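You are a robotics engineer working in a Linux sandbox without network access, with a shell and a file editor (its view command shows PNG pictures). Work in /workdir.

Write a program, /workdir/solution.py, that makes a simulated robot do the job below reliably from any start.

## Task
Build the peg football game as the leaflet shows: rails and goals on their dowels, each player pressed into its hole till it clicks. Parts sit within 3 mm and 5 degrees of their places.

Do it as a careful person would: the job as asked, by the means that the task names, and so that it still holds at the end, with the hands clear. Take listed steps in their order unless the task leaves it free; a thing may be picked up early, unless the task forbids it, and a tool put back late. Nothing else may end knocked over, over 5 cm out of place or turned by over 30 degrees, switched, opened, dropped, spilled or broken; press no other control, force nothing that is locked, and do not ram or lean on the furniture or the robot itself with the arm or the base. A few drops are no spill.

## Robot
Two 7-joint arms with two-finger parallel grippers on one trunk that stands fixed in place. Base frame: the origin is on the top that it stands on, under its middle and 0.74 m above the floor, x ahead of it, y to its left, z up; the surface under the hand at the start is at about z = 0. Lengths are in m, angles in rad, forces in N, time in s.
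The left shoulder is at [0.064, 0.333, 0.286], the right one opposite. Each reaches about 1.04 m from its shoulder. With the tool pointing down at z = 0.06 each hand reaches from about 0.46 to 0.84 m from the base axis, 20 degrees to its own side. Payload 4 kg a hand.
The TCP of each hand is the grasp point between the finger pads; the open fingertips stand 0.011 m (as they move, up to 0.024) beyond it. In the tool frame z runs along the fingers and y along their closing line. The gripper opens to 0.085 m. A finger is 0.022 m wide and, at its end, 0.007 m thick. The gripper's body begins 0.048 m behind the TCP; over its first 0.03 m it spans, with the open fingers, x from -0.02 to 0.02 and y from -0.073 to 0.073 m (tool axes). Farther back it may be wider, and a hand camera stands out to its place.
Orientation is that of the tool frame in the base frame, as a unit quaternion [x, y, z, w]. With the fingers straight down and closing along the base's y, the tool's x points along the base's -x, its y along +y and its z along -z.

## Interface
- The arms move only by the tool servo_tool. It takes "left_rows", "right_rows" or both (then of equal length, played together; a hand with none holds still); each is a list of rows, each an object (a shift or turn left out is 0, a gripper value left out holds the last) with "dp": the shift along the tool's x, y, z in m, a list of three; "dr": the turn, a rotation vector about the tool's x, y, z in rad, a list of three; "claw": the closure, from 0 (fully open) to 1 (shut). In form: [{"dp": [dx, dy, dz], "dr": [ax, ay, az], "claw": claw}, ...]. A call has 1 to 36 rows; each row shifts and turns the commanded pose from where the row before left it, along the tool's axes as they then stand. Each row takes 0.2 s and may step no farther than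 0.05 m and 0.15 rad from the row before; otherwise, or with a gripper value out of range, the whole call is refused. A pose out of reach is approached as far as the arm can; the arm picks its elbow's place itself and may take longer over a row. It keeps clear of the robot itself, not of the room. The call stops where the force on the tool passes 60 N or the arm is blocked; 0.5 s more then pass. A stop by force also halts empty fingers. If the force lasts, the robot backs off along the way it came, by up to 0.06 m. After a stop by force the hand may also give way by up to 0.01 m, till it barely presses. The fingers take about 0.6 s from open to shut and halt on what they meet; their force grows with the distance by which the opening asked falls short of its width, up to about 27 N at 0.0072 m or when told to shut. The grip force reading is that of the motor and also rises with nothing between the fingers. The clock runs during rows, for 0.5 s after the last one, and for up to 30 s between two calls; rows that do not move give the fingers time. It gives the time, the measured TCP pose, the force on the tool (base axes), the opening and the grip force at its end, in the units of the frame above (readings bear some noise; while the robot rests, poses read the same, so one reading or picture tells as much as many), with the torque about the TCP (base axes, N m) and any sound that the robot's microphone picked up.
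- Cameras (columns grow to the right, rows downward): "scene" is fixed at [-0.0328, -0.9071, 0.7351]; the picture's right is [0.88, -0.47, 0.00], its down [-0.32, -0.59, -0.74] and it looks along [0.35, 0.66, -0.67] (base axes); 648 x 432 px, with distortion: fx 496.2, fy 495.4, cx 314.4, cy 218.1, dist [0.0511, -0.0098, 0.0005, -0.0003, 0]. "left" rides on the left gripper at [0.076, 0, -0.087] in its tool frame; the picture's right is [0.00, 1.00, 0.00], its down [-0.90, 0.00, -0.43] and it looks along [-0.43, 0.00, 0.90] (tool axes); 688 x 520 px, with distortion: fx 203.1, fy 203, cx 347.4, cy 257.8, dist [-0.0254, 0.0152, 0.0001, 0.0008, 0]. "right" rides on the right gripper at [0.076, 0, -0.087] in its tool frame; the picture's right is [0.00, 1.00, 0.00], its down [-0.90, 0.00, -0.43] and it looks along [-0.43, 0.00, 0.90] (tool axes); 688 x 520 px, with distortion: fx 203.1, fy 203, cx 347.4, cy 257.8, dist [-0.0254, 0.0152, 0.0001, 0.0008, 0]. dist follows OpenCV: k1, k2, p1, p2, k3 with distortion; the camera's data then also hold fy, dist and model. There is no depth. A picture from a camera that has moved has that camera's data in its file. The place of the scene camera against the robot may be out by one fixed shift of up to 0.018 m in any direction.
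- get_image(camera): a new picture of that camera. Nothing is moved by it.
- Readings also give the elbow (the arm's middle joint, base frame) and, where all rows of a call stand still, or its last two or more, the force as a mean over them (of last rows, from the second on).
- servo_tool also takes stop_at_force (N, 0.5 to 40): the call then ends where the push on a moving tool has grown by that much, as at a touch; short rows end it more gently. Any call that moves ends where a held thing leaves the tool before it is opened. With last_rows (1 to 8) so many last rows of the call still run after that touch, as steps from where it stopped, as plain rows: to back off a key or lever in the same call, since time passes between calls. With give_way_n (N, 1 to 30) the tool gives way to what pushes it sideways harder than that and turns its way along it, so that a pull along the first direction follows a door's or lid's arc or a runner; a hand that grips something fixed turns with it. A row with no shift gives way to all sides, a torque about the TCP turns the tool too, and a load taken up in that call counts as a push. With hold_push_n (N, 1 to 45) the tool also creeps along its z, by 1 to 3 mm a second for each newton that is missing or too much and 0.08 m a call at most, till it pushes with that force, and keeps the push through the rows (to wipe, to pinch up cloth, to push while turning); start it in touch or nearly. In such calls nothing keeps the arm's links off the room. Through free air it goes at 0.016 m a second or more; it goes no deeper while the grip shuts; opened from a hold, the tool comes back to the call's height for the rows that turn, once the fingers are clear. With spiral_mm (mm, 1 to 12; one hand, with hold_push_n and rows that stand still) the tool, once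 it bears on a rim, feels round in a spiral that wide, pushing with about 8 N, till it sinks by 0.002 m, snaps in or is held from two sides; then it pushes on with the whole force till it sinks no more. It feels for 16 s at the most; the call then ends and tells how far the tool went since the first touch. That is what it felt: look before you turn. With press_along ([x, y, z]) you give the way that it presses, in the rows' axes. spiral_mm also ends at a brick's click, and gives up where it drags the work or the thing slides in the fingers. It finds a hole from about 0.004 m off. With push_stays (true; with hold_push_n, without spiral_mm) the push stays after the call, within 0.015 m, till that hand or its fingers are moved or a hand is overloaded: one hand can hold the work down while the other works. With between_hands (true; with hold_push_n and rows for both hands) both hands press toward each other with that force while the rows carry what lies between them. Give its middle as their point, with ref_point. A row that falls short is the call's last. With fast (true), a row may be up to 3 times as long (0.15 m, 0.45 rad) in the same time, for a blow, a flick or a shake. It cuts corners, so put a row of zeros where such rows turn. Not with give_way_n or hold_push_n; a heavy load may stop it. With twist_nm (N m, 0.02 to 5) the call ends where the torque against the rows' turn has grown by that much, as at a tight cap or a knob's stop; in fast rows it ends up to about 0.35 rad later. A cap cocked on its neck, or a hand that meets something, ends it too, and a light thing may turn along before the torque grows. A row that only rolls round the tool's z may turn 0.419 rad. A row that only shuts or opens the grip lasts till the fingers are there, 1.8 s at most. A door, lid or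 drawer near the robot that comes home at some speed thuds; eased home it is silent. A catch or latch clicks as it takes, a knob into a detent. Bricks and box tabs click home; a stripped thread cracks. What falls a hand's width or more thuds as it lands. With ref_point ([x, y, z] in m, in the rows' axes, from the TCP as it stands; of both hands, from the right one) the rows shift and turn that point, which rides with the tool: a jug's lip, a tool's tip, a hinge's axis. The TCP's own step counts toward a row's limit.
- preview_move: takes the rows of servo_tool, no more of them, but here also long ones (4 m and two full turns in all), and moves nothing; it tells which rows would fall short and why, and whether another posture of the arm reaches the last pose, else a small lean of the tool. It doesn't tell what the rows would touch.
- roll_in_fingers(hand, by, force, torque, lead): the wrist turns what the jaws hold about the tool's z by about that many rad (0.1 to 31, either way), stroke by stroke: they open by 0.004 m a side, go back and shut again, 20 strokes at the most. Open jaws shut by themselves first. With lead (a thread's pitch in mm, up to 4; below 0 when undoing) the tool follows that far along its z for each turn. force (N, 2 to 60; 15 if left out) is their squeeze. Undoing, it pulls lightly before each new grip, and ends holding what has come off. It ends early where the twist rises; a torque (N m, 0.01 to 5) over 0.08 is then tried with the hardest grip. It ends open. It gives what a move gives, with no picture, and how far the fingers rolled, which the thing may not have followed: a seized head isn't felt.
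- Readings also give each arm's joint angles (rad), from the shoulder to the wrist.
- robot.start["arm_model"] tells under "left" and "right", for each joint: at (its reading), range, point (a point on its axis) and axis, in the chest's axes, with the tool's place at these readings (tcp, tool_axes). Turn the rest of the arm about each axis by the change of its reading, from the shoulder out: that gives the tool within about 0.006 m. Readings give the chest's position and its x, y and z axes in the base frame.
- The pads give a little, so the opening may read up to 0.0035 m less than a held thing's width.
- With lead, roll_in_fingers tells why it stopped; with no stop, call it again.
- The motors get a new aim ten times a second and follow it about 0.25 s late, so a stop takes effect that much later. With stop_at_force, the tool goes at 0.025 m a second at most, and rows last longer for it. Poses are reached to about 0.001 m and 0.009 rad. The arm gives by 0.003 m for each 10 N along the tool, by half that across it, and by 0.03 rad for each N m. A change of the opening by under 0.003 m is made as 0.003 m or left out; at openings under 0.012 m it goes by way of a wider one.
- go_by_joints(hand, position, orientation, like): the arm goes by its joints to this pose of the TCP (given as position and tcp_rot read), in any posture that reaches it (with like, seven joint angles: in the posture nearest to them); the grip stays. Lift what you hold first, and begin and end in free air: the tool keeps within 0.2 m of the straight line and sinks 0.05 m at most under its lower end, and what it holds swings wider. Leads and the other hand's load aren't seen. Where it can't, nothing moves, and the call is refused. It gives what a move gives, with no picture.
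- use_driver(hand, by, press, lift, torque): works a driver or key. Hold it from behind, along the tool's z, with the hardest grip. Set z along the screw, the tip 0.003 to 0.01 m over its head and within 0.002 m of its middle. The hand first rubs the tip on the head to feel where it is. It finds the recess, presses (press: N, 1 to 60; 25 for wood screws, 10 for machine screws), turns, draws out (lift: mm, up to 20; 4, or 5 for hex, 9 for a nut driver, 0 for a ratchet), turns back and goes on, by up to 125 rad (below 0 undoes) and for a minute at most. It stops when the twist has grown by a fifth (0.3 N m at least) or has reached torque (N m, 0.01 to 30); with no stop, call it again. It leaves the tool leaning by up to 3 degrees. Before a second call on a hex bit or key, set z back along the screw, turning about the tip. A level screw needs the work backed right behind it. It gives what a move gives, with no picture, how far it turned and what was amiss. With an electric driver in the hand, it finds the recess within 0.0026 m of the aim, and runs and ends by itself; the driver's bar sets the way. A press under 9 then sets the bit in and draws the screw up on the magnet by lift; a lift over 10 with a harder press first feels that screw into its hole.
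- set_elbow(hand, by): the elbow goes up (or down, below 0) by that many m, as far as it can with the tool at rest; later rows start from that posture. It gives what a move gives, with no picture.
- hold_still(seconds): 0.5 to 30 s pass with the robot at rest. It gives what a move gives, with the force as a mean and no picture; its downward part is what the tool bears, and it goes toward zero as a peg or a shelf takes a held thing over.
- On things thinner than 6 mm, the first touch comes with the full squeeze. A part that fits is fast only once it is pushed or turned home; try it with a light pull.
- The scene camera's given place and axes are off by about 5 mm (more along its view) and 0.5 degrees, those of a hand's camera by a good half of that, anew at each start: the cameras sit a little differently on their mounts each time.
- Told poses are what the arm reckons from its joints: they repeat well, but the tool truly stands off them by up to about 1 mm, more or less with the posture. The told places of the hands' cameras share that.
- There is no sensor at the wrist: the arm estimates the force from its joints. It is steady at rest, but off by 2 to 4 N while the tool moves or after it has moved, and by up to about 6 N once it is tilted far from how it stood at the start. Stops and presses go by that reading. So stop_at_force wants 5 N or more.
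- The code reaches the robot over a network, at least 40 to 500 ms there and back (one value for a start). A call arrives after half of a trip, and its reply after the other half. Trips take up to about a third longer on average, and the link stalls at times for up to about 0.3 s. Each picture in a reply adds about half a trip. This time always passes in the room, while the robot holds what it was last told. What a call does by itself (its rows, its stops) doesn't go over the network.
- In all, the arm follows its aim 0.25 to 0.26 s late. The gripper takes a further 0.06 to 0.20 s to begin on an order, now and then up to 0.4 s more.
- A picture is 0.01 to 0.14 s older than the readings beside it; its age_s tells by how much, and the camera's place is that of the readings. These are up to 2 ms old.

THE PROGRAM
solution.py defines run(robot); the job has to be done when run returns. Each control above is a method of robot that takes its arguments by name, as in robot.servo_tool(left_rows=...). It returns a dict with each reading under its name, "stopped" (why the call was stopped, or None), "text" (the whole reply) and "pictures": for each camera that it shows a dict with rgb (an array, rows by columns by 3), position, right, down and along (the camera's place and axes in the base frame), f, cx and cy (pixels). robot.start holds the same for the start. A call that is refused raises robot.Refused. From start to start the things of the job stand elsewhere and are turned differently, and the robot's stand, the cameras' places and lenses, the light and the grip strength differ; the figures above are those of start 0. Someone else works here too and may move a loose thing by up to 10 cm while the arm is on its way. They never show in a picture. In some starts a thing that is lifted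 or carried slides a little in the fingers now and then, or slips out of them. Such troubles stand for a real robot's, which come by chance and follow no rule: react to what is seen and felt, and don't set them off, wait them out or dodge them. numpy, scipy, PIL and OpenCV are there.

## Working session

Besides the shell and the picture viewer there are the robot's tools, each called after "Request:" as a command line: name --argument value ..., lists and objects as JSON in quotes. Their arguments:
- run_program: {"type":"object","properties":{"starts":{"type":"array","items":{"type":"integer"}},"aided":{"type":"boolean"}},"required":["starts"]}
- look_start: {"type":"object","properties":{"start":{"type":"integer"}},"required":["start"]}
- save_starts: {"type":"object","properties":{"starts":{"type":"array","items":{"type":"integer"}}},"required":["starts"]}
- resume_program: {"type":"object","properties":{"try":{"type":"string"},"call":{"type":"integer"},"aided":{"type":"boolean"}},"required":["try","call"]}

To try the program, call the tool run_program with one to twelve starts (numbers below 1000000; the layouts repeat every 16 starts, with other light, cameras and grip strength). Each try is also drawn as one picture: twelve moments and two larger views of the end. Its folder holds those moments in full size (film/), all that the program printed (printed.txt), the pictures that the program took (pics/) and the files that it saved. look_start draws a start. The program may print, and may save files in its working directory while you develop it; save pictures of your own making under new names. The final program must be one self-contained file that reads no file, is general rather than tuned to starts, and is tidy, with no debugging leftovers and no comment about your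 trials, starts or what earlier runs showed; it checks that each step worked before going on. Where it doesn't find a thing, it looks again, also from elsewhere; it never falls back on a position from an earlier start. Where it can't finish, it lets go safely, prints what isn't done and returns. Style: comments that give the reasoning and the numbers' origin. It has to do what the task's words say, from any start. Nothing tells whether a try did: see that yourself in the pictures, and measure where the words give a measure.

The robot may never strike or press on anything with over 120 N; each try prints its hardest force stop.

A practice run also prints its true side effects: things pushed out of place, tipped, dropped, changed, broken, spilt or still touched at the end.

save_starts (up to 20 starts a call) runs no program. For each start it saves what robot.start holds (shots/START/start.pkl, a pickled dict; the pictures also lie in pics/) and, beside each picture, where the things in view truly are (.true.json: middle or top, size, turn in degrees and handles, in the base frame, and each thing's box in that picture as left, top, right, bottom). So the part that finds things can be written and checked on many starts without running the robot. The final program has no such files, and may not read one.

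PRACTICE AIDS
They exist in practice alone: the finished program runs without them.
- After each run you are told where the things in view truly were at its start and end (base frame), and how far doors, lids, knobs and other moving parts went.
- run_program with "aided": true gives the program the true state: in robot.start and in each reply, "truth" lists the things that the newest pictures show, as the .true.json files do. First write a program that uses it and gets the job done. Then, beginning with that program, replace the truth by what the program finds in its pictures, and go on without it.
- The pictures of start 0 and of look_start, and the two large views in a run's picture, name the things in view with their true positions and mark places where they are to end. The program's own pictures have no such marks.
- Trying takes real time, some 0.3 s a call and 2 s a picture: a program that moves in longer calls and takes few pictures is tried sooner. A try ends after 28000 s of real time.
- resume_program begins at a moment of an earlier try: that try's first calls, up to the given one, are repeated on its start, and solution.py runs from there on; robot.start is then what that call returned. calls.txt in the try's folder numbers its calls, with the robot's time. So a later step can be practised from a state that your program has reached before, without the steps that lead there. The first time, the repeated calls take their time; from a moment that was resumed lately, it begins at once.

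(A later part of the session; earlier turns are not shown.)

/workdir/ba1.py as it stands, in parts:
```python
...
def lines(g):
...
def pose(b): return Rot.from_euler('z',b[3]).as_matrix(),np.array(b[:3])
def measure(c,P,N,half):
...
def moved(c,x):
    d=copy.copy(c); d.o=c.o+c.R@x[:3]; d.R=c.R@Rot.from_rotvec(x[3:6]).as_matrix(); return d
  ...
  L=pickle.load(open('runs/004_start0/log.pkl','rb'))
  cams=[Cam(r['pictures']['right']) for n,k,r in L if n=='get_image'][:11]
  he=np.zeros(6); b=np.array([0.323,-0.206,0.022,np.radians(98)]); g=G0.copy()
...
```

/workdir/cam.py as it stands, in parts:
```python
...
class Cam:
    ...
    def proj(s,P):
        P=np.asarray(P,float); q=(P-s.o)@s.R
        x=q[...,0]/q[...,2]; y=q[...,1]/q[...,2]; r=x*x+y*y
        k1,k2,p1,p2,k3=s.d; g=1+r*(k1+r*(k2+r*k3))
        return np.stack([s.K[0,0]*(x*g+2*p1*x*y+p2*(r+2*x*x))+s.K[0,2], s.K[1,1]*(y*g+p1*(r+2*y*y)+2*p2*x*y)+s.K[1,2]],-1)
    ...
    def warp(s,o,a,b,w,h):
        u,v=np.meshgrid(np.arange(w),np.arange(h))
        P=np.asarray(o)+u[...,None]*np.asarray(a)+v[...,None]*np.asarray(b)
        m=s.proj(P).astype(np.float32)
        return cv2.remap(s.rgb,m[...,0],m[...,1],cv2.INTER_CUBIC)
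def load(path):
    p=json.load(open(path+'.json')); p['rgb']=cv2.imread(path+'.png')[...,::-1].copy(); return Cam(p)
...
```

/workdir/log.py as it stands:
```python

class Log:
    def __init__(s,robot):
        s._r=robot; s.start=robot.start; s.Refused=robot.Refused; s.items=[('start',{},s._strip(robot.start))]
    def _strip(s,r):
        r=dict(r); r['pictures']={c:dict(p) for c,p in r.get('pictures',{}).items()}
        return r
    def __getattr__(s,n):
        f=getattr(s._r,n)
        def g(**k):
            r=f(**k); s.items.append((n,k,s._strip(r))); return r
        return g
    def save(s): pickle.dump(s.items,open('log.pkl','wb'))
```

View /workdir/v/a.png

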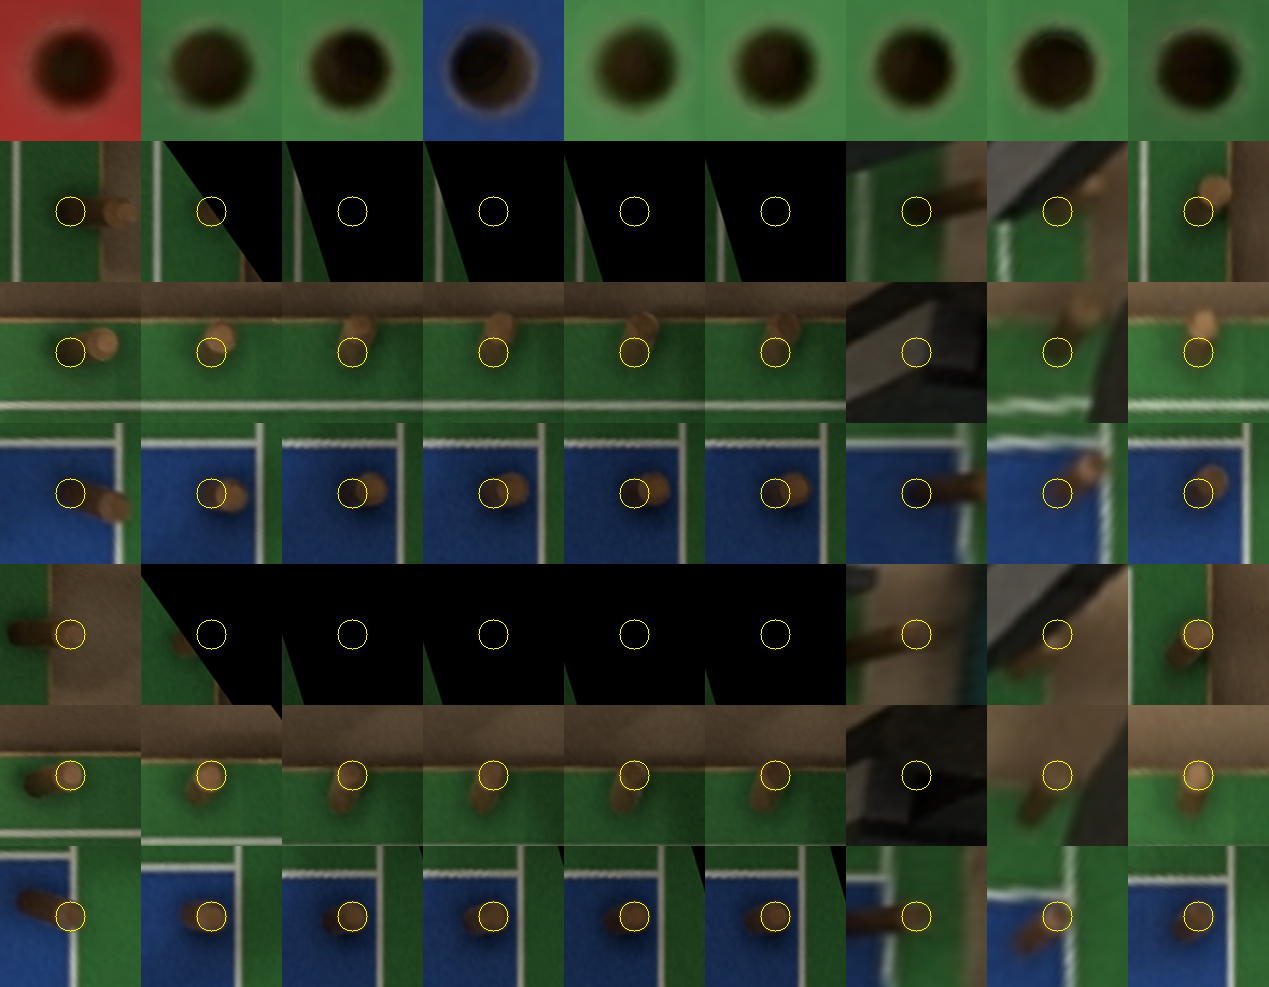

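```bash
cd /workdir; python3 -c "
import pickle,numpy as np
np.set_printoptions(suppress=True,linewidth=170)
L=pickle.load(open('runs/004_start0/log.pkl','rb'))
q0=None
for n,k,r in L[23:56]:
    if 'right_position' in r:
        q=np.array(r['right_joint angles'])
        if q0 is not None: print(k['right_rows'][0].get('dp'),k['right_rows'][0].get('dr'),((q-q0)*1000).round().astype(int),r['right_position'])
        else: q0=q
"
python3 -c "
import cv2,numpy as np,glob
fs=sorted(glob.glob('/workdir/runs/004_start0/pics/*_right.png'))[-10:]
ims=[cv2.resize(cv2.imread(f)[230:430,220:480],None,fx=1.3,fy=1.3,interpolation=cv2.INTER_CUBIC) for f in [fs[i] for i in (9,0,2,3,4,5,6,7)]]
cv2.imwrite('/workdir/v/a.png',np.vstack([np.hstack(ims[:4]),np.hstack(ims[4:])]))
"
```

```text
[0, 0, 0] [0, 0, 0] [0 0 0 0 0 0 0] [0.3197, -0.2003, 0.0797]
[0, 0, 0] [0, 0, 0] [0 0 0 0 0 0 0] [0.3197, -0.2003, 0.0797]
[0.0003, 0, 0] [0, 0, 0] [0 0 0 0 0 0 0] [0.3197, -0.2003, 0.0797]
[0.0003, 0, 0] [0, 0, 0] [-33  -4 -43   2  37  -6 -40] [0.319, -0.2008, 0.0798]
[0.0003, 0, 0] [0, 0, 0] [-65  -5 -83   2  72 -11 -76] [0.319, -0.2009, 0.0798]
[0.0003, 0, 0] [0, 0, 0] [-61  -7 -83   4  72 -11 -78] [0.3186, -0.2004, 0.0797]
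[0.0003, 0, 0] [0, 0, 0] [-101   -9 -134    2  115  -16 -125] [0.3188, -0.2005, 0.0797]
[-0.0003, 0, 0] [0, 0, 0] [-101   -9 -134    2  115  -16 -125] [0.3187, -0.2004, 0.0797]
[-0.0003, 0, 0] [0, 0, 0] [-133  -11 -172    0  150  -18 -162] [0.3187, -0.2004, 0.0797]
[-0.0003, 0, 0] [0, 0, 0] [-168  -11 -214   -3  185  -18 -198] [0.3195, -0.2012, 0.0799]
[-0.0003, 0, 0] [0, 0, 0] [-199   -9 -253   -3  220  -20 -237] [0.3194, -0.2012, 0.0798]
[-0.0003, 0, 0] [0, 0, 0] [-199  -11 -253   -3  220  -20 -235] [0.3194, -0.2012, 0.0798]
[0, 0.001, 0] [0, 0, 0] [-196   -9 -253   -7  220  -18 -237] [0.3197, -0.2, 0.0799]
[0, 0.001, 0] [0, 0, 0] [-192   -9 -253   -7  220  -18 -242] [0.3195, -0.1984, 0.0798]
[0, 0.001, 0] [0, 0, 0] [-190   -7 -253  -10  220  -16 -244] [0.3199, -0.198, 0.0799]
[0, -0.001, 0] [0, 0, 0] [-192   -7 -254   -7  220  -20 -242] [0.3194, -0.1986, 0.0794]
[0, -0.001, 0] [0, 0, 0] [-199   -9 -254   -7  222  -20 -239] [0.3199, -0.2001, 0.0795]
[0, -0.001, 0] [0, 0, 0] [-197   -9 -254   -7  222  -20 -239] [0.3199, -0.2, 0.0795]
[0, 0, 0] [0, 0, 0.003] [-197   -7 -254   -7  222  -20 -239] [0.3199, -0.2, 0.0795]
[0, 0, 0] [0, 0, 0.003] [-196   -7 -253   -7  220  -20 -246] [0.3199, -0.2, 0.0795]
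[0, 0, 0] [0, 0, 0.003] [-196   -7 -253   -7  220  -20 -246] [0.3199, -0.2, 0.0795]
[0, 0, 0] [0, 0, 0.003] [-196   -7 -253   -7  220  -20 -246] [0.3199, -0.2, 0.0795]
[0, 0, 0] [0, -0.003, 0] [-196   -7 -253   -7  220  -20 -246] [0.3199, -0.2, 0.0795]
[0, 0, 0] [0, -0.003, 0] [-196   -7 -253   -7  220  -20 -246] [0.3199, -0.2, 0.0795]
[0, 0, 0] [0, -0.003, 0] [-196  -14 -251    2  220  -28 -249] [0.3195, -0.2009, 0.0805]
[0, 0, 0] [0, -0.003, 0] [-196  -14 -251    2  220  -28 -251] [0.3195, -0.2009, 0.0804]
[0, 0, 0.02] [0, 0, 0] [-232   47 -296   19  248 -109 -282] [0.3196, -0.201, 0.0603]
[0, 0, 0] [0, 0, 0] [-232   47 -296   19  248 -110 -282] [0.3196, -0.201, 0.0601]
[0, 0, -0.02] [0, 0, 0] [-231  -14 -295    0  260  -30 -293] [0.3198, -0.2006, 0.0805]
[0, 0, 0] [0, 0, 0] [-231  -12 -295    0  260  -30 -293] [0.3197, -0.2007, 0.0802]
[0, 0, 0] [0, 0, 0] [-231  -12 -295    0  260  -32 -293] [0.3197, -0.2006, 0.0801]
```

View /workdir/v/a.png

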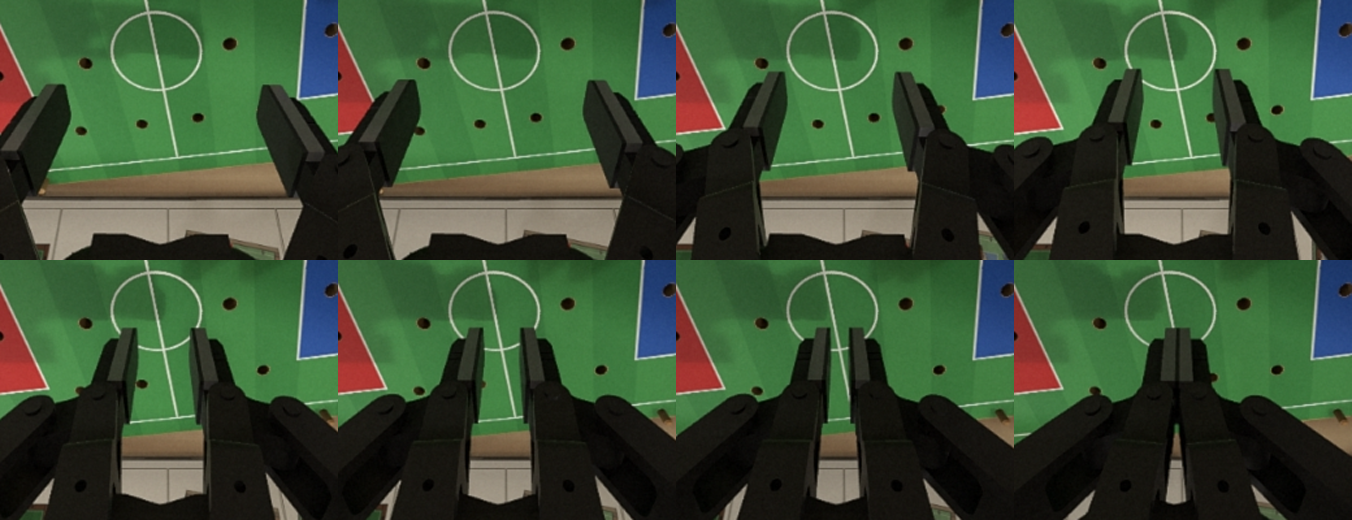

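```bash
cd /workdir; cat > ba3.py <<'E'
from ba1 import *
g=np.array([.1476,.0927,.088,.0492,.0273])
L=pickle.load(open('runs/004_start0/log.pkl','rb'))
cams=[Cam(r['pictures']['right']) for n,k,r in L if n=='get_image'][:11]
cams=cams[:3]+cams[7:]+[load(f'runs/003_start0/pics/{n}_right') for n in ('041','045','047','049','051')]
he=np.zeros(6); b=np.array([0.323,-0.206,0.022,np.radians(98)])
P,N=lines(g)
for half in (0.006,0.003,0.002):
    R,t=pose(b)
    ms=[measure(moved(c,he),P@R.T+t,N@R.T,half) for c in cams]
    def res(x):
        R,t=pose([x[6],x[7],0.022,x[9]]); W=P@R.T+t
        return np.concatenate([((moved(c,x[:6]).proj(W[ok])-u[ok])*n[ok]).sum(1) for c,(ok,u,n) in zip(cams,ms)]+[x[:3]/0.003,x[3:6]/0.005])
    s=least_squares(res,np.r_[he,b],loss='soft_l1',f_scale=0.3,x_scale=1e-3)
    he,b=s.x[:6],s.x[6:10]; b[2]=0.022
    print(he[:3]*1000,np.degrees(he[3:]),b[:3]*1000,np.degrees(b[3]),np.median(abs(s.fun)),len(s.fun))
R,t=pose(b); W=P@R.T+t
for c,(ok,u,n) in zip(cams,ms):
    c=moved(c,he)
    f=lambda x:((moved(c,x).proj(W[ok])-u[ok])*n[ok]).sum(1)
    s=least_squares(f,np.zeros(6),loss='soft_l1',f_scale=0.2,x_scale=1e-3)
    print(ok.sum(),c.o,c.R@s.x[:3]*1000,np.degrees(c.R@s.x[3:]),np.median(abs(f(np.zeros(6)))).round(3),np.median(abs(s.fun)).round(3))
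np.save('v/he0.npy',he)
# side-on rectified views of players
d='runs/003_start0/pics/'
ims=[]
for n,p in [('022',(0.315,-0.588)),('022',(0.315,-0.432)),('027',(0.315,-0.432)),('031',(0.26,-0.536)),('036',(0.315,-0.536))]:
    c=moved(load(d+n+'_right'),he); p=np.r_[p,0]
    v=p-c.o; v[2]=0; v/=np.linalg.norm(v); a=np.cross(v,[0,0,1]); s=0.0001
    im=c.warp(p-a*0.013+[0,0,0.062],a*s,np.array([0,0,-s]),260,620)
    for z in range(0,62,5): cv2.line(im,(0,620-z*10),(20,620-z*10),(255,255,0),1); cv2.putText(im,str(z),(22,625-z*10),0,0.4,(255,255,0))
    print(n,'elev',np.degrees(np.arctan2(c.o[2]-0.03,np.linalg.norm((c.o-p)[:2]))))
    ims.append(im)
save('v/a.png',np.hstack(ims))
E
python3 ba3.py
```

```text
[ 0.686 -1.187  3.311] [-0.214 -0.056 -0.241] [ 323.286 -205.6     22.   ] 98.3810894729371 0.144380895422249 3474
[ 0.701 -1.207  3.325] [-0.217 -0.061 -0.243] [ 323.28  -205.601   22.   ] 98.38535357898591 0.1449643180080682 3497
[ 0.697 -1.206  3.328] [-0.217 -0.06  -0.246] [ 323.277 -205.601   22.   ] 98.38764404580688 0.14505816473152977 3501
340 [ 0.242 -0.199  0.284] [0.058 0.268 0.232] [-0.014 -0.036 -0.037] 0.149 0.071
304 [ 0.243 -0.199  0.165] [0.085 0.143 0.084] [-0.053  0.011 -0.022] 0.138 0.089
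322 [ 0.268 -0.143  0.204] [0.158 0.02  0.363] [-0.046  0.061 -0.013] 0.188 0.048
265 [ 0.319 -0.277  0.164] [0.057 0.319 0.389] [-0.13   0.061  0.013] 0.129 0.061
329 [ 0.397 -0.201  0.234] [ 0.254 -0.048  0.203] [0.014 0.055 0.014] 0.1 0.06
326 [ 0.321 -0.123  0.233] [ 0.367 -0.038  0.147] [0.008 0.061 0.015] 0.104 0.066
306 [ 0.243 -0.199  0.163] [-0.103 -0.019 -0.059] [-0.016 -0.001  0.016] 0.138 0.085
149 [ 0.352 -0.274  0.143] [ 0.393  0.316 -0.036] [0.002 0.15  0.001] 0.295 0.059
344 [ 0.323 -0.199  0.303] [0.78  0.321 0.442] [-0.026  0.153 -0.055] 0.144 0.073
334 [ 0.302 -0.199  0.247] [ 0.349  0.352 -0.082] [-0.04   0.109 -0.023] 0.131 0.066
246 [ 0.283 -0.299  0.143] [ 0.011  0.205 -0.208] [-0.054  0.003 -0.056] 0.264 0.154
230 [ 0.283 -0.117  0.144] [ 0.386  0.107 -0.369] [-0.095  0.054 -0.007] 0.174 0.061
022 elev 41.49476936496517
022 elev 42.2556511251598
027 elev 43.6864447471723
031 elev 34.139081074007414
036 elev 40.419216185516845
```

View /workdir/v/a.png

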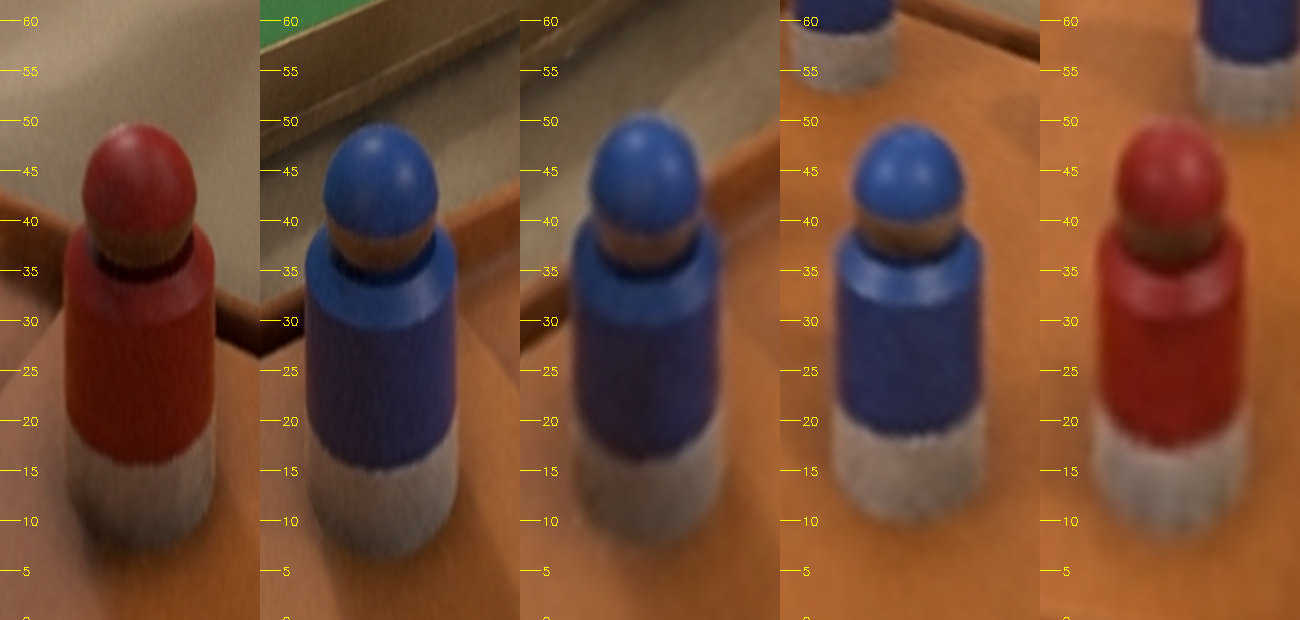

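```bash
cd /workdir; cat > g1.py <<'E'
from ba1 import *
he=np.load('v/he0.npy')
d='runs/003_start0/pics/'
C={n:moved(load(d+n+'_right'),he) for n in ('020','022','031','036','027','047')}
def top(c,x,y,z):
    s=0.0002
    im=c.warp(np.array([x+0.022,y+0.055,z]),np.array([0,-s,0]),np.array([-s,0,0]),550,220)
    for k in range(-50,51,5): cv2.line(im,(275+k*5,0),(275+k*5,8 if k%10 else 16),(255,255,0),1)
    for k in range(-20,21,5): cv2.line(im,(0,110+k*5),(8 if k%10 else 16,110+k*5),(255,255,0),1)
    for k in (-39,39): cv2.circle(im,(275+k*5,110),17,(0,255,0),1)
    return im
rows=[np.hstack([top(C[n],0.377,-0.51,z) for z in (0.012,0.044)]) for n in ('020','022','031','036')]
save('v/a.png',np.vstack(rows))
E
python3 g1.py
```

```text
(no output)
```

View /workdir/v/a.png

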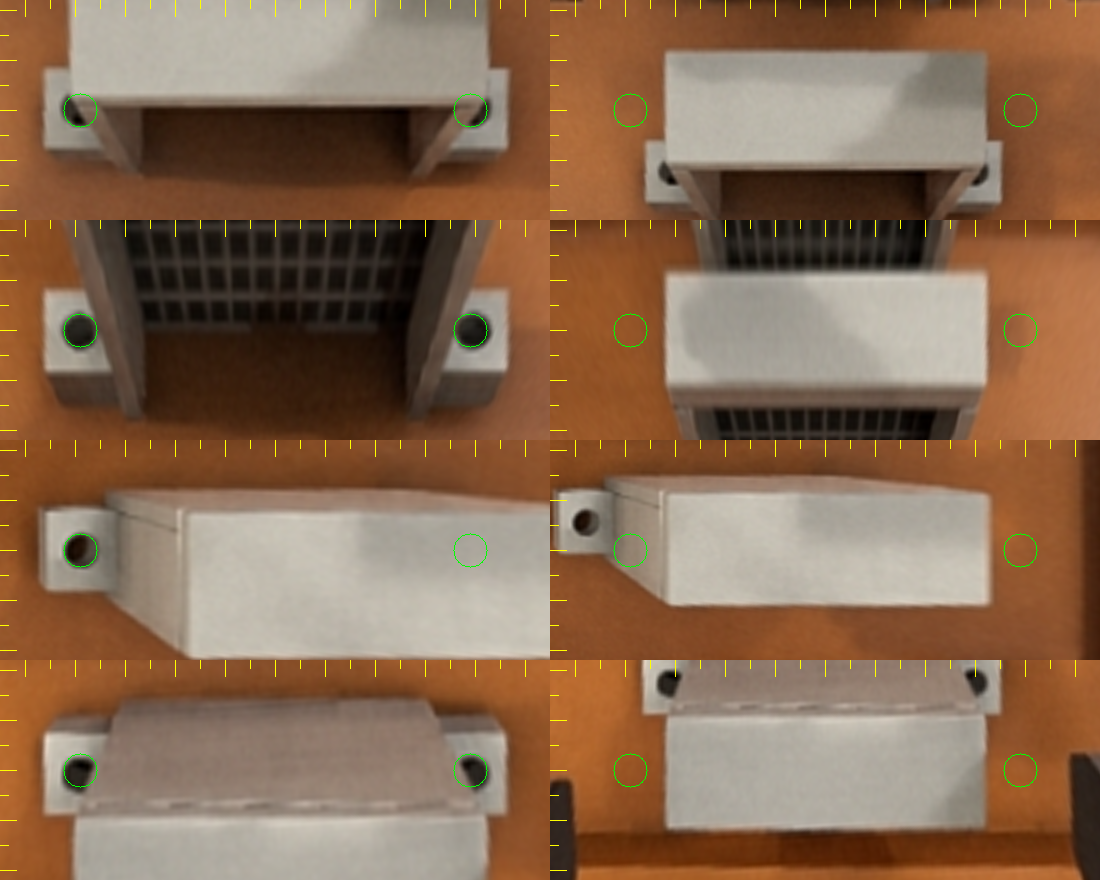

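```bash
cd /workdir; cat > base.py <<'E'
import numpy as np, cv2, pickle
from scipy.spatial.transform import Rotation as Rot
np.set_printoptions(suppress=True,linewidth=170)
def tool_R(yaw, pitch=0.0):
    R0=np.diag([-1.,1.,-1.])
    return Rot.from_euler('z',yaw).as_matrix()@Rot.from_euler('y',-pitch).as_matrix()@R0
def claw(gap): return float(np.clip(1-gap/0.0852,0,1))
class A:
    def __init__(s,robot,h):
        s.r=robot; s.h=h; s.take(robot.start); s.ap,s.aR=s.p,s.R; s.yaw=0.;s.lean=0.
    def take(s,r):
        s.last=r; h=s.h
        s.p=np.array(r[h+'_position']); s.R=Rot.from_quat(r[h+'_tcp_rot']).as_matrix(); s.F=np.array(r[h+'_contact_force']); s.gap=r[h+'_finger_gap']
    def play(s,poses,cl=None,**kw):
        rows=[]
        for p,R in poses:
            row={'dp':(s.aR.T@(p-s.ap)).tolist(),'dr':Rot.from_matrix(s.aR.T@R).as_rotvec().tolist()}
            if cl is not None: row['claw']=cl
            rows.append(row); s.ap,s.aR=p,R
        for i in range(0,len(rows),36): s.take(s.r.servo_tool(**{s.h+'_rows':rows[i:i+36]},**kw))
        if s.last['stopped'] or 'hold_push_n' in kw: s.ap,s.aR=s.p,s.R
    def go(s,p,yaw=None,lean=None,step=0.04,cl=None,say=None,**kw):
        p=np.array(p,float); yaw=s.yaw if yaw is None else yaw; lean=s.lean if lean is None else lean
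        n=int(max(1,np.ceil(np.linalg.norm(p-s.ap)/step),np.ceil(np.hypot(yaw-s.yaw,lean-s.lean)/0.13)))
        s.play([(s.ap+(p-s.ap)*t,tool_R(s.yaw+(yaw-s.yaw)*t,s.lean+(lean-s.lean)*t)) for t in np.arange(1,n+1)/n],cl,**kw)
        s.yaw,s.lean=yaw,lean
        if say is not None: s.say(say,p)
    def say(s,t,p=None):
        ex={k:v for k,v in s.last.items() if not k.startswith(('left_','right_','chest','text','pictures','time','truth')) and v is not None}
        print(t,(s.p*1000).round(1),'' if p is None else ((s.p-p)*1000).round(1),'F',s.F,'gap',s.gap,s.last[s.h+'_grasp_force'],ex)
    def settle(s,p,tol=0.0003,n=5):
        p=np.array(p,float)
        for i in range(n):
            if np.linalg.norm((s.p-p)[:2])<tol: break
            s.go(s.ap+(p-s.p))
    def grip(s,gap,say=None):
        s.take(s.r.servo_tool(**{s.h+'_rows':[{'claw':claw(gap)}]}))
        if say: s.say(say)
    def pic(s): return s.r.get_image(camera=s.h)['pictures'][s.h]
def run(robot):
    robot=Log(robot)
    try: main(robot)
    finally: robot.save()
E
cat base.py log.py > solution.py; cat >> solution.py <<'E'
def main(robot):
    L=A(robot,'left'); a=A(robot,'right')
    L.go([0.35,0.3,0.30])
    th=np.radians(98.39); Rb=Rot.from_euler('z',th).as_matrix(); tb=np.array([0.32328,-0.2056,0])
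    W=lambda x,y,z: tb+Rb@np.array([x,y,0])/1000+[0,0,z]
    a.go([0.35,-0.4,0.15],np.pi,cl=1)
    a.go(W(0,0,0.056),say='above'); a.pic()
    a.go(W(0,0,0.040),step=0.001,stop_at_force=5,say='touch')
    a.go(a.ap,say='still')
    a.go(W(0,0,0.12))
    players=[(0.315,-0.588),(0.315,-0.536),(0.26,-0.588),(0.315,-0.484),(0.26,-0.536),(0.205,-0.588)]
    holes=[(-65,-55),(-20,-55),(20,-55),(65,-55),(45,0),(105,0)]
    for (x,y),h,e in zip(players,holes,[0,0.7,1.2,1.7,2.2,3.0]):
        print('==== offset',e)
        a.go([x,y,0.11],cl=claw(0.032)); a.go([x,y,0.08]); a.pic()
        g=np.array([x,y,0.015+0.004+0.0235]); a.go(g,step=0.015); a.settle(g); a.say('at',g); a.pic()
        a.grip(0,'shut'); a.pic(); off=a.p-np.array([x,y,0.015]); off[1]=0
        a.go(g+[0,0,0.015],step=0.003,say='lifted')
        a.go([x,y,0.11]); a.pic()
        t=W(*h,0.022)+off+[e/1000,0,0]
        a.go(t+[0,0,0.07]); a.go(t+[0,0,0.012],step=0.02); a.settle(t+[0,0,0.012]); a.say('hover',t); a.pic()
        for d in (10,9,8,7,6,4,2,1,0,-1,-2,-3,-4,-5,-6,-8,-10):
            a.go(a.ap*[1,1,0]+[0,0,t[2]+d/1000]); a.say(' d%d'%d,t)
            if 'click' in a.last['text'] or a.F[2]>40: print(a.last['text'][-200:]); break
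        a.pic()
        a.go(a.ap*[1,1,0]+[0,0,a.p[2]],say='relax')
        a.grip(0.032,'open'); a.go(a.ap+[0,0,0.07]); a.pic()
E
```

```text
(no output)
```

Request:
run_program --starts '[0]'

```text
start 0: the program ran to its end; ended at 241 s after 269 calls; force stops 0; side effects: none; picture: runs/005_start0/film.png
truly, at the start (base frame, m): football board middle [0.323, -0.206, 0.016], turned 98.0 degrees; long side rail middle [0.33, 0.182, 0.014], turned 0.0 degrees; short end rail middle [0.33, 0.085, 0.014], turned 0.0 degrees; goal middle [0.377, -0.51, 0.024], turned 0.0 degrees; long side rail middle [0.33, 0.134, 0.014], turned 0.0 degrees; short end rail middle [0.33, 0.033, 0.014], turned 0.0 degrees; goal middle [0.437, -0.51, 0.024], turned 0.0 degrees; red player middle [0.315, -0.588, 0.026], turned -90.0 degrees; red player middle [0.26, -0.588, 0.026], turned -90.0 degrees; red player middle [0.205, -0.536, 0.026], turned -90.0 degrees; red player middle [0.315, -0.536, 0.026], turned -90.0 degrees; red player middle [0.205, -0.432, 0.026], turned -90.0 degrees; red player middle [0.205, -0.484, 0.026], turned -90.0 degrees; blue player middle [0.26, -0.432, 0.026], turned -90.0 degrees; blue player middle [0.26, -0.536, 0.026], turned -90.0 degrees; blue player middle [0.315, -0.484, 0.026], turned -90.0 degrees
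truly, at the end (base frame, m): football board middle [0.323, -0.206, 0.016], turned 98.0 degrees; long side rail middle [0.33, 0.182, 0.014], turned 0.0 degrees; short end rail middle [0.33, 0.085, 0.014], turned 0.0 degrees; goal middle [0.377, -0.51, 0.024], turned 0.0 degrees; long side rail middle [0.33, 0.134, 0.014], turned 0.0 degrees; short end rail middle [0.33, 0.033, 0.014], turned 0.0 degrees; goal middle [0.437, -0.51, 0.024], turned 0.0 degrees; red player middle [0.387, -0.262, 0.032], turned -90.0 degrees; red player middle [0.376, -0.178, 0.037], turned -89.0 degrees; red player middle [0.205, -0.536, 0.026], turned -90.0 degrees; red player middle [0.381, -0.217, 0.032], turned -91.0 degrees; red player middle [0.205, -0.432, 0.026], turned -90.0 degrees; red player middle [0.205, -0.484, 0.026], turned -90.0 degrees; blue player middle [0.26, -0.432, 0.026], turned -90.0 degrees; blue player middle [0.295, -0.167, 0.029], turned -82.0 degrees; blue player middle [0.348, -0.132, 0.029], turned -92.0 degrees
 -5.061]}
 d8 [ 310.5 -101.8   59.1] [-0.5 -0.1  9.6] F [0.5 1.2 3.4] gap 0.0148 26.5 {"right joints allow a turn about the tool's z of": [3.491, -5.061]}
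 d7 [ 310.5 -101.8   59.1] [-0.5 -0.1  9.6] F [0.1 0.9 6.1] gap 0.0148 26.4 {"right joints allow a turn about the tool's z of": [3.491, -5.061]}
 d6 [ 310.5 -101.8   59.1] [-0.5 -0.1  9.6] F [-0.3  0.5  8.7] gap 0.0148 27.0 {"right joints allow a turn about the tool's z of": [3.491, -5.061]}
 d4 [ 310.5 -101.7   59.1] [-0.5  0.   9.6] F [-0.9 -0.3 13.8] gap 0.0148 26.8 {"right joints allow a turn about the tool's z of": [3.491, -5.061]}
 d2 [ 310.5 -101.7   59. ] [-0.5  0.   9.5] F [-1.6 -1.1 18.9] gap 0.0148 26.9 {"right joints allow a turn about the tool's z of": [3.491, -5.061]}
 d1 [ 310.5 -101.8   58.2] [-0.5 -0.1  8.7] F [-1.6 -1.1 19.1] gap 0.0148 26.4 {"right joints allow a turn about the tool's z of": [3.491, -5.061]}
 d0 [ 311.  -101.7   57.3] [0.  0.  7.8] F [-1.9 -1.3 19.7] gap 0.0148 27.0 {"right joints allow a turn about the tool's z of": [3.491, -5.061]}
 d-1 [ 310.9 -101.8   56.1] [-0.1 -0.1  6.6] F [-2.2 -1.5 19.6] gap 0.0148 26.3 {"right joints allow a turn about the tool's z of": [3.491, -5.061]}
 d-2 [ 311.2 -101.7   55.4] [0.2 0.  5.9] F [-2.5 -1.7 20.1] gap 0.0148 27.0 {"right joints allow a turn about the tool's z of": [3.491, -5.061]}
 d-3 [ 311.4 -101.7   54. ] [0.4 0.  4.5] F [-2.7 -2.  20.7] gap 0.0148 26.6 {"right joints allow a turn about the tool's z of": [3.491, -5.061]}
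 d-4 [ 311.3 -101.8   53.7] [ 0.3 -0.1  4.2] F [-2.5 -0.6 20.4] gap 0.0148 26.9 {"right joints allow a turn about the tool's z of": [3.491, -5.061]}
 d-5 [ 311.4 -101.8   52. ] [ 0.4 -0.1  2.5] F [-2.1 -0.6 19.2] gap 0.0148 26.8 {"right joints allow a turn about the tool's z of": [3.491, -5.061]}
 d-6 [ 311.4 -101.8   51.9] [ 0.4 -0.1  2.4] F [-2.7 -0.8 20.6] gap 0.0148 26.4 {"right joints allow a turn about the tool's z of": [3.491, -5.061]}
 d-8 [ 311.7 -101.6   49.6] [0.7 0.1 0.1] F [-1.1 -1.9 19.7] gap 0.0148 27.0 {"right joints allow a turn about the tool's z of": [3.491, -5.061]}
 d-10 [ 311.1 -101.8   47.7] [ 0.1 -0.1 -1.8] F [-1.3 -2.2 20.1] gap 0.0148 26.2 {"right joints allow a turn about the tool's z of": [3.491, -5.061]}
relax [ 310.6 -102.9   47.7] [ 1. -1.  0.] F [-0.3  0.4  0.6] gap 0.0148 26.7 {"right joints allow a turn about the tool's z of": [3.491, -5.061]}
open [ 311.3 -101.9   47.5]  F [-0.5  0.1 -0.1] gap 0.0325 0.1 {"right joints allow a turn about the tool's z of": [3.491, -5.061]}
```

```bash
cd /workdir; sed -E 's/\{"right joints[^}]*\]\}//; s/"right joints[^]]*\],?//' runs/005_start0/printed.txt | grep -v '^ d\(-\?[0-9]*\)xx' | sed -E 's/^( d[-0-9]+) \[[^]]*\]/\1/' | tr -s ' ' | head -112
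```

```text
above [ 322.2 -205.6 55.2] [-1.1 0. -0.8] F [-0.9 -0.3 -0.3] gap 0.0 21.8 
touch [ 322.6 -205.3 44.8] [-0.7 0.3 4.8] F [0.4 0.5 0.4] gap 0.0 19.7 {'stopped': "stopped in row 14 (right hand): the force on the tool changed by as much as was asked; the commanded pose now lies on the row's line, as far along as the tool got", 'stopped in row 14 (right hand)': "the force on the tool changed by as much as was asked; the commanded pose now lies on the row's line, as far along as the tool got"}
still [ 322.7 -205.3 44.8] [0.1 0. 0. ] F [0.3 0.5 0.4] gap 0.0 18.0 
==== offset 0
at [ 314.5 -587.6 41.8] [-0.5 0.4 -0.7] F [ 0.2 1.2 -0.2] gap 0.0319 0.0 
shut [ 314.9 -588. 42. ] F [ 0.1 1.5 -0.5] gap 0.0148 26.8 
lifted [ 315.5 -587.8 57.7] [0.5 0.2 0.2] F [-0.1 1. -1.8] gap 0.0148 26.7 
hover [ 387.7 -261.6 60.7] [ 0.6 0.3 11.7] F [-0.8 1. -1.4] gap 0.0148 27.1 
 d10 [ 0.3 0.2 10.6] F [-0.5 1.1 -0.8] gap 0.0148 26.9 
 d9 [ 0.3 -0. 9.4] F [-0.6 1.1 -0.7] gap 0.0148 26.8 
 d8 [ 0.4 -0.1 8.8] F [-0.6 0.9 -0.7] gap 0.0148 26.8 
 d7 [ 0.6 -0.2 7.9] F [-0.5 0.7 0.2] gap 0.0148 26.3 
 d6 [ 0.6 -0.2 7.4] F [-0.7 1.1 0.9] gap 0.0148 27.0 
 d4 [ 0.6 -0.2 5.5] F [-1.3 1.2 2.8] gap 0.0148 26.7 
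 d2 [ 0.7 -0.6 4.3] F [-1.7 0.8 5.1] gap 0.0148 26.8 
 d1 [ 0.7 -0.6 3.8] F [-1.9 0.8 6.3] gap 0.0148 27.1 
 d0 [ 0.6 -0.2 3.4] F [-1.9 0.8 7.1] gap 0.0148 26.8 
 d-1 [ 0.4 -0.4 1.6] F [-1.4 0.9 5.7] gap 0.0148 26.8 
 d-2 [ 0.5 -0.4 0.7] F [-1.2 1.3 5.9] gap 0.0148 26.5 { 'heard': 'snap'}
 d-3 [ 0.6 -0.4 -0.3] F [-1.1 1. 5.8] gap 0.0148 26.7 
 d-4 [ 0.6 -0.4 -0.8] F [-1.1 1.2 7.3] gap 0.0148 26.7 
 d-5 [ 0.6 -0.4 -0.8] F [-1.8 1. 11. ] gap 0.0148 26.9 
 d-6 [ 0.6 -0.4 -0.8] F [-2.4 0.9 13.4] gap 0.0148 27.3 
 d-8 [ 0.6 -0.4 -0.9] F [-3.3 0.6 18.4] gap 0.0148 26.5 
 d-10 [ 0.5 -0.3 -2.1] F [-3.2 0.5 18.7] gap 0.0148 26.7 
relax [ 387.7 -262.2 46.9] [ 0.3 -0.4 0. ] F [0.2 1.5 0.6] gap 0.0148 26.6 
open [ 387.7 -262.2 48. ] F [ 0. 1.4 -0.7] gap 0.0319 0.0 
==== offset 0.7
at [ 315.1 -535.9 42.3] [ 0.1 0.1 -0.2] F [0.4 0.6 0.5] gap 0.0319 0.0 
shut [ 315.2 -535.6 43.2] F [0.3 0.7 0.4] gap 0.0148 26.3 
lifted [ 315.7 -536.2 57.1] [ 0.7 -0.2 -0.4] F [-0.6 0.5 -0.2] gap 0.0148 26.7 
hover [ 381.4 -217.2 62. ] [-0.1 0.2 11.8] F [-0.8 0. 0.1] gap 0.0148 26.7 
 d10 [-0. 0.1 9.6] F [-1.2 0.2 0.1] gap 0.0148 26.6 
 d9 [-0. 0.1 9.7] F [-0.9 0.4 0.7] gap 0.0148 26.3 
 d8 [0.1 0.2 8.8] F [-2.1 0.1 4.1] gap 0.0148 27.0 
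 d7 [-0. 0.1 8.7] F [-2.6 0. 6.4] gap 0.0148 27.1 
 d6 [-0. 0.2 8.7] F [-3. -0.2 8.9] gap 0.0148 26.4 
 d4 [-0.1 0.2 8.7] F [-4.1 -0.6 13.9] gap 0.0148 26.4 
 d2 [-0.1 0.2 8.5] F [-5. -0.8 18.5] gap 0.0148 26.7 
 d1 [-0.1 0.2 8.5] F [-5. -0.8 18.5] gap 0.0148 26.6 
 d0 [0.2 0.1 7.5] F [-4.8 -0.9 19.2] gap 0.0148 26.8 
 d-1 [-0.4 -0.4 0. ] F [-0.9 0.3 -1.1] gap 0.0148 27.1 
 d-2 [ 0.2 0.2 -1.7] F [-1.2 0. 0.7] gap 0.0148 26.6 
 d-3 [-0.2 0.2 -2.9] F [-1.4 0.1 0.9] gap 0.0148 26.7 
 d-4 [-0.2 0.2 -2.9] F [-1.7 0. 3.3] gap 0.0148 27.5 
 d-5 [-0.2 0.2 -2.9] F [-2.4 -0.3 6.2] gap 0.0148 27.2 
 d-6 [-0.2 0.2 -2.9] F [-2.9 -0.5 8.7] gap 0.0148 26.7 
 d-8 [-0.2 0.2 -3. ] F [-4. -0.8 13.7] gap 0.0148 27.1 
 d-10 [-0.2 0.2 -3. ] F [-4.8 -1.1 18.8] gap 0.0148 27.1 
relax [ 381.2 -217.2 47.2] [ 0.4 -0. 0. ] F [-1.4 0.1 1.1] gap 0.0148 26.4 
open [ 381.2 -217.2 47.2] F [-1.2 0.2 1. ] gap 0.0315 0.1 
==== offset 1.2
at [ 259.8 -588.1 42.4] [-0.2 -0.1 -0.1] F [-0.6 1.3 0.4] gap 0.0315 0.1 
shut [ 259.8 -588.2 42.4] F [-0.6 1.2 0.5] gap 0.0148 26.7 
lifted [ 261. -589. 56.9] [ 1. -1. -0.6] F [-0.8 1.2 -1.5] gap 0.0148 26.7 
hover [ 375.3 -177.4 61.8] [-0.5 0.4 12.4] F [-0.1 0.3 0.1] gap 0.0148 26.3 
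 d10 [-0.2 0.1 10.9] F [-0.2 0.6 0.7] gap 0.0148 26.2 
 d9 [-0.3 0.3 9.7] F [0. 0.6 1. ] gap 0.0148 26.9 
 d8 [-0.6 -0.2 9.1] F [-0.7 -0.2 2.1] gap 0.0148 26.8 
 d7 [-0.6 -0.3 8.6] F [-0.8 0.2 3.1] gap 0.0148 27.0 
 d6 [-0.5 -0.3 7.8] F [-1.1 0.2 5. ] gap 0.0148 27.0 
 d4 [-0.4 -0.3 6.9] F [-1.7 0. 7.7] gap 0.0148 27.0 
 d2 [-0.6 -0. 5.5] F [-2.2 -0.4 9.2] gap 0.0148 26.7 
 d1 [-0.6 -0. 5.1] F [-2.7 -0.7 11.5] gap 0.0148 26.8 
 d0 [-0.6 -0. 5.1] F [-2.8 -0.8 12.5] gap 0.0148 26.7 
 d-1 [-0.2 -0.1 4.8] F [-3. -1. 13.9] gap 0.0148 26.9 
 d-2 [-0.1 -0.1 4.4] F [-3.6 -1.4 16.4] gap 0.0148 26.9 
 d-3 [ 0. -0.1 4.3] F [-3.6 -1.6 17.1] gap 0.0148 27.7 
 d-4 [ 0.1 -0.3 3.5] F [-3.2 -2.4 19.1] gap 0.0148 26.9 
 d-5 [ 0.1 -0.1 3.2] F [-3.3 -2.9 20.5] gap 0.0148 26.8 
 d-6 [ 0.2 -0.1 2.8] F [-3.4 -3. 20.9] gap 0.0148 26.8 
 d-8 [ 0.6 -0.1 0.3] F [-2.9 -2.2 20.6] gap 0.0148 26.5 
 d-10 [ 1. -0.2 -0.9] F [-3.4 -2.5 21.9] gap 0.0148 27.1 
relax [ 376.8 -178. 48.4] [ 2. -0.5 -0.1] F [ 1.3 -0.4 -0.2] gap 0.0148 26.3 
open [ 375.8 -177.6 49.5] F [-0.1 0.4 1.3] gap 0.0319 0.1 
==== offset 1.7
at [ 314.8 -483.8 42.2] [-0.2 0.2 -0.3] F [-0.7 1.3 -0.3] gap 0.0315 0.1 
shut [ 314.8 -483.8 42.2] F [-0.8 1.2 -0.3] gap 0.0148 27.2 
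lifted [ 315.4 -484. 58. ] [0.4 0. 0.5] F [-0.3 0.4 -1.2] gap 0.0148 27.1 
hover [ 370.1 -133.5 61.8] [ 0.4 -0.2 12.6] F [-0.7 0.6 0.4] gap 0.0148 26.7 
 d10 [ 0.7 -0.3 10.7] F [-0.4 0.9 1.2] gap 0.0148 27.0 
 d9 [ 0.6 -0.4 9.5] F [-0.3 0.9 1. ] gap 0.0148 26.9 
 d8 [ 0.8 -0.2 9.2] F [-0.1 0.9 2.4] gap 0.0148 26.9 
 d7 [ 0.9 -0.2 9.2] F [-0.9 0.4 6. ] gap 0.0148 26.4 
 d6 [ 0.9 -0.2 9.2] F [-1.4 0.1 8.4] gap 0.0148 26.8 
 d4 [ 0.9 -0.2 9.2] F [-2.4 -0.6 13.2] gap 0.0148 27.1 
 d2 [ 0.9 -0.2 9.2] F [-3.3 -1.2 18. ] gap 0.0148 27.1 
 d1 [ 0.8 -0.4 8.7] F [-3.4 -1.2 19. ] gap 0.0148 27.0 
 d0 [ 0.7 -0.4 8.4] F [-2.3 -2.3 19.7] gap 0.0148 27.0 
 d-1 [ 1.1 -0.4 7.3] F [-2.1 -2.4 20.2] gap 0.0148 26.9 
 d-2 [ 0.9 -0.2 6.6] F [-2.2 -1.2 20.8] gap 0.0148 26.4 
 d-3 [ 1. -0.2 5.9] F [-2.3 -2.4 20.8] gap 0.0148 27.0 
 d-4 [ 0.9 -0.2 4.9] F [-2.2 -2.5 21.1] gap 0.0148 26.4 
 d-5 [ 0.9 -0.3 4.4] F [-2.2 -1.6 21.2] gap 0.0148 26.6 
 d-6 [ 0.5 -0.3 0.2] F [-2.2 -2.2 15.9] gap 0.0144 26.8 
 d-8 [ 0.5 -0.3 0.2] F [-3.5 -1.9 20.8] gap 0.0144 27.3 
 d-10 [ 0.4 -0.4 -0.4] F [-3.9 -2.3 23.7] gap 0.0144 27.1 
relax [ 369.6 -134. 48.7] [-0. -0.6 -0.1] F [-0.2 0.2 1.3] gap 0.0144 26.9 
open [ 369.6 -134. 48.6] F [0.3 0.5 0.3] gap 0.0315 0.1 
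==== offset 2.2
at [ 260.2 -535.5 42.4] [ 0.2 0.5 -0.1] F [ 0. -0.1 0.2] gap 0.0315 0.0 
shut [ 260.2 -535.6 42.4] F [ 0. -0.2 0.3] gap 0.0148 26.6 
lifted [ 260.8 -536.2 57.8] [ 0.8 -0.2 0.3] F [-0.4 0.7 -1.3] gap 0.0148 26.4 
hover [ 319.2 -161.1 61.4] [ 0.1 -0. 12. ] F [-0.7 0.2 -0.3] gap 0.0148 27.4 
 d10 [0.3 0.2 9.9] F [-0.9 0.5 -0.1] gap 0.0148 26.5 
 d9 [0.3 0.2 9.3] F [-0.5 0.8 1.3] gap 0.0148 26.6 
 d8 [0.3 0.1 9.3] F [-0.8 0.5 3.2] gap 0.0148 26.9 
 d7 [0.3 0.1 9.3] F [-1.3 0.3 5.8] gap 0.0148 26.5 
 d6 [0.3 0.2 9.3] F [-1.7 0. 8.5] gap 0.0148 26.8 
 d4 [0.3 0.2 9.3] F [-2.5 -0.5 13.8] gap 0.0148 26.8 
 d2 [0.3 0.2 9.1] F [-3.2 -1.3 18.7] gap 0.0148 26.9 
 d1 [0.4 0.1 8.3] F [-3.4 -1.5 19. ] gap 0.0148 26.4 
```

```bash
cd /workdir; python3 -c "
import cv2,numpy as np,pickle
L=pickle.load(open('runs/005_start0/log.pkl','rb'))
P=[r['pictures']['right']['rgb'] for n,k,r in L if n=='get_image'][1:]
print(len(P))
f=lambda im:cv2.resize(im[240:345,308:388],None,fx=2.8,fy=2.8,interpolation=cv2.INTER_CUBIC)
rows=[np.hstack([f(P[7*k+j]) for j in (1,2,3,4,5,6)]) for k in (0,1,2)]
cv2.imwrite('v/a.png',np.vstack(rows)[...,::-1])
print([ (i,r.get('heard')) for i,(n,k,r) in enumerate(L) if r.get('heard')])
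print([ (i) for i,(n,k,r) in enumerate(L) if 'snap' in r['text'] or 'heard' in r['text']])
"
```

```text
42
[(41, 'snap')]
[41]
```

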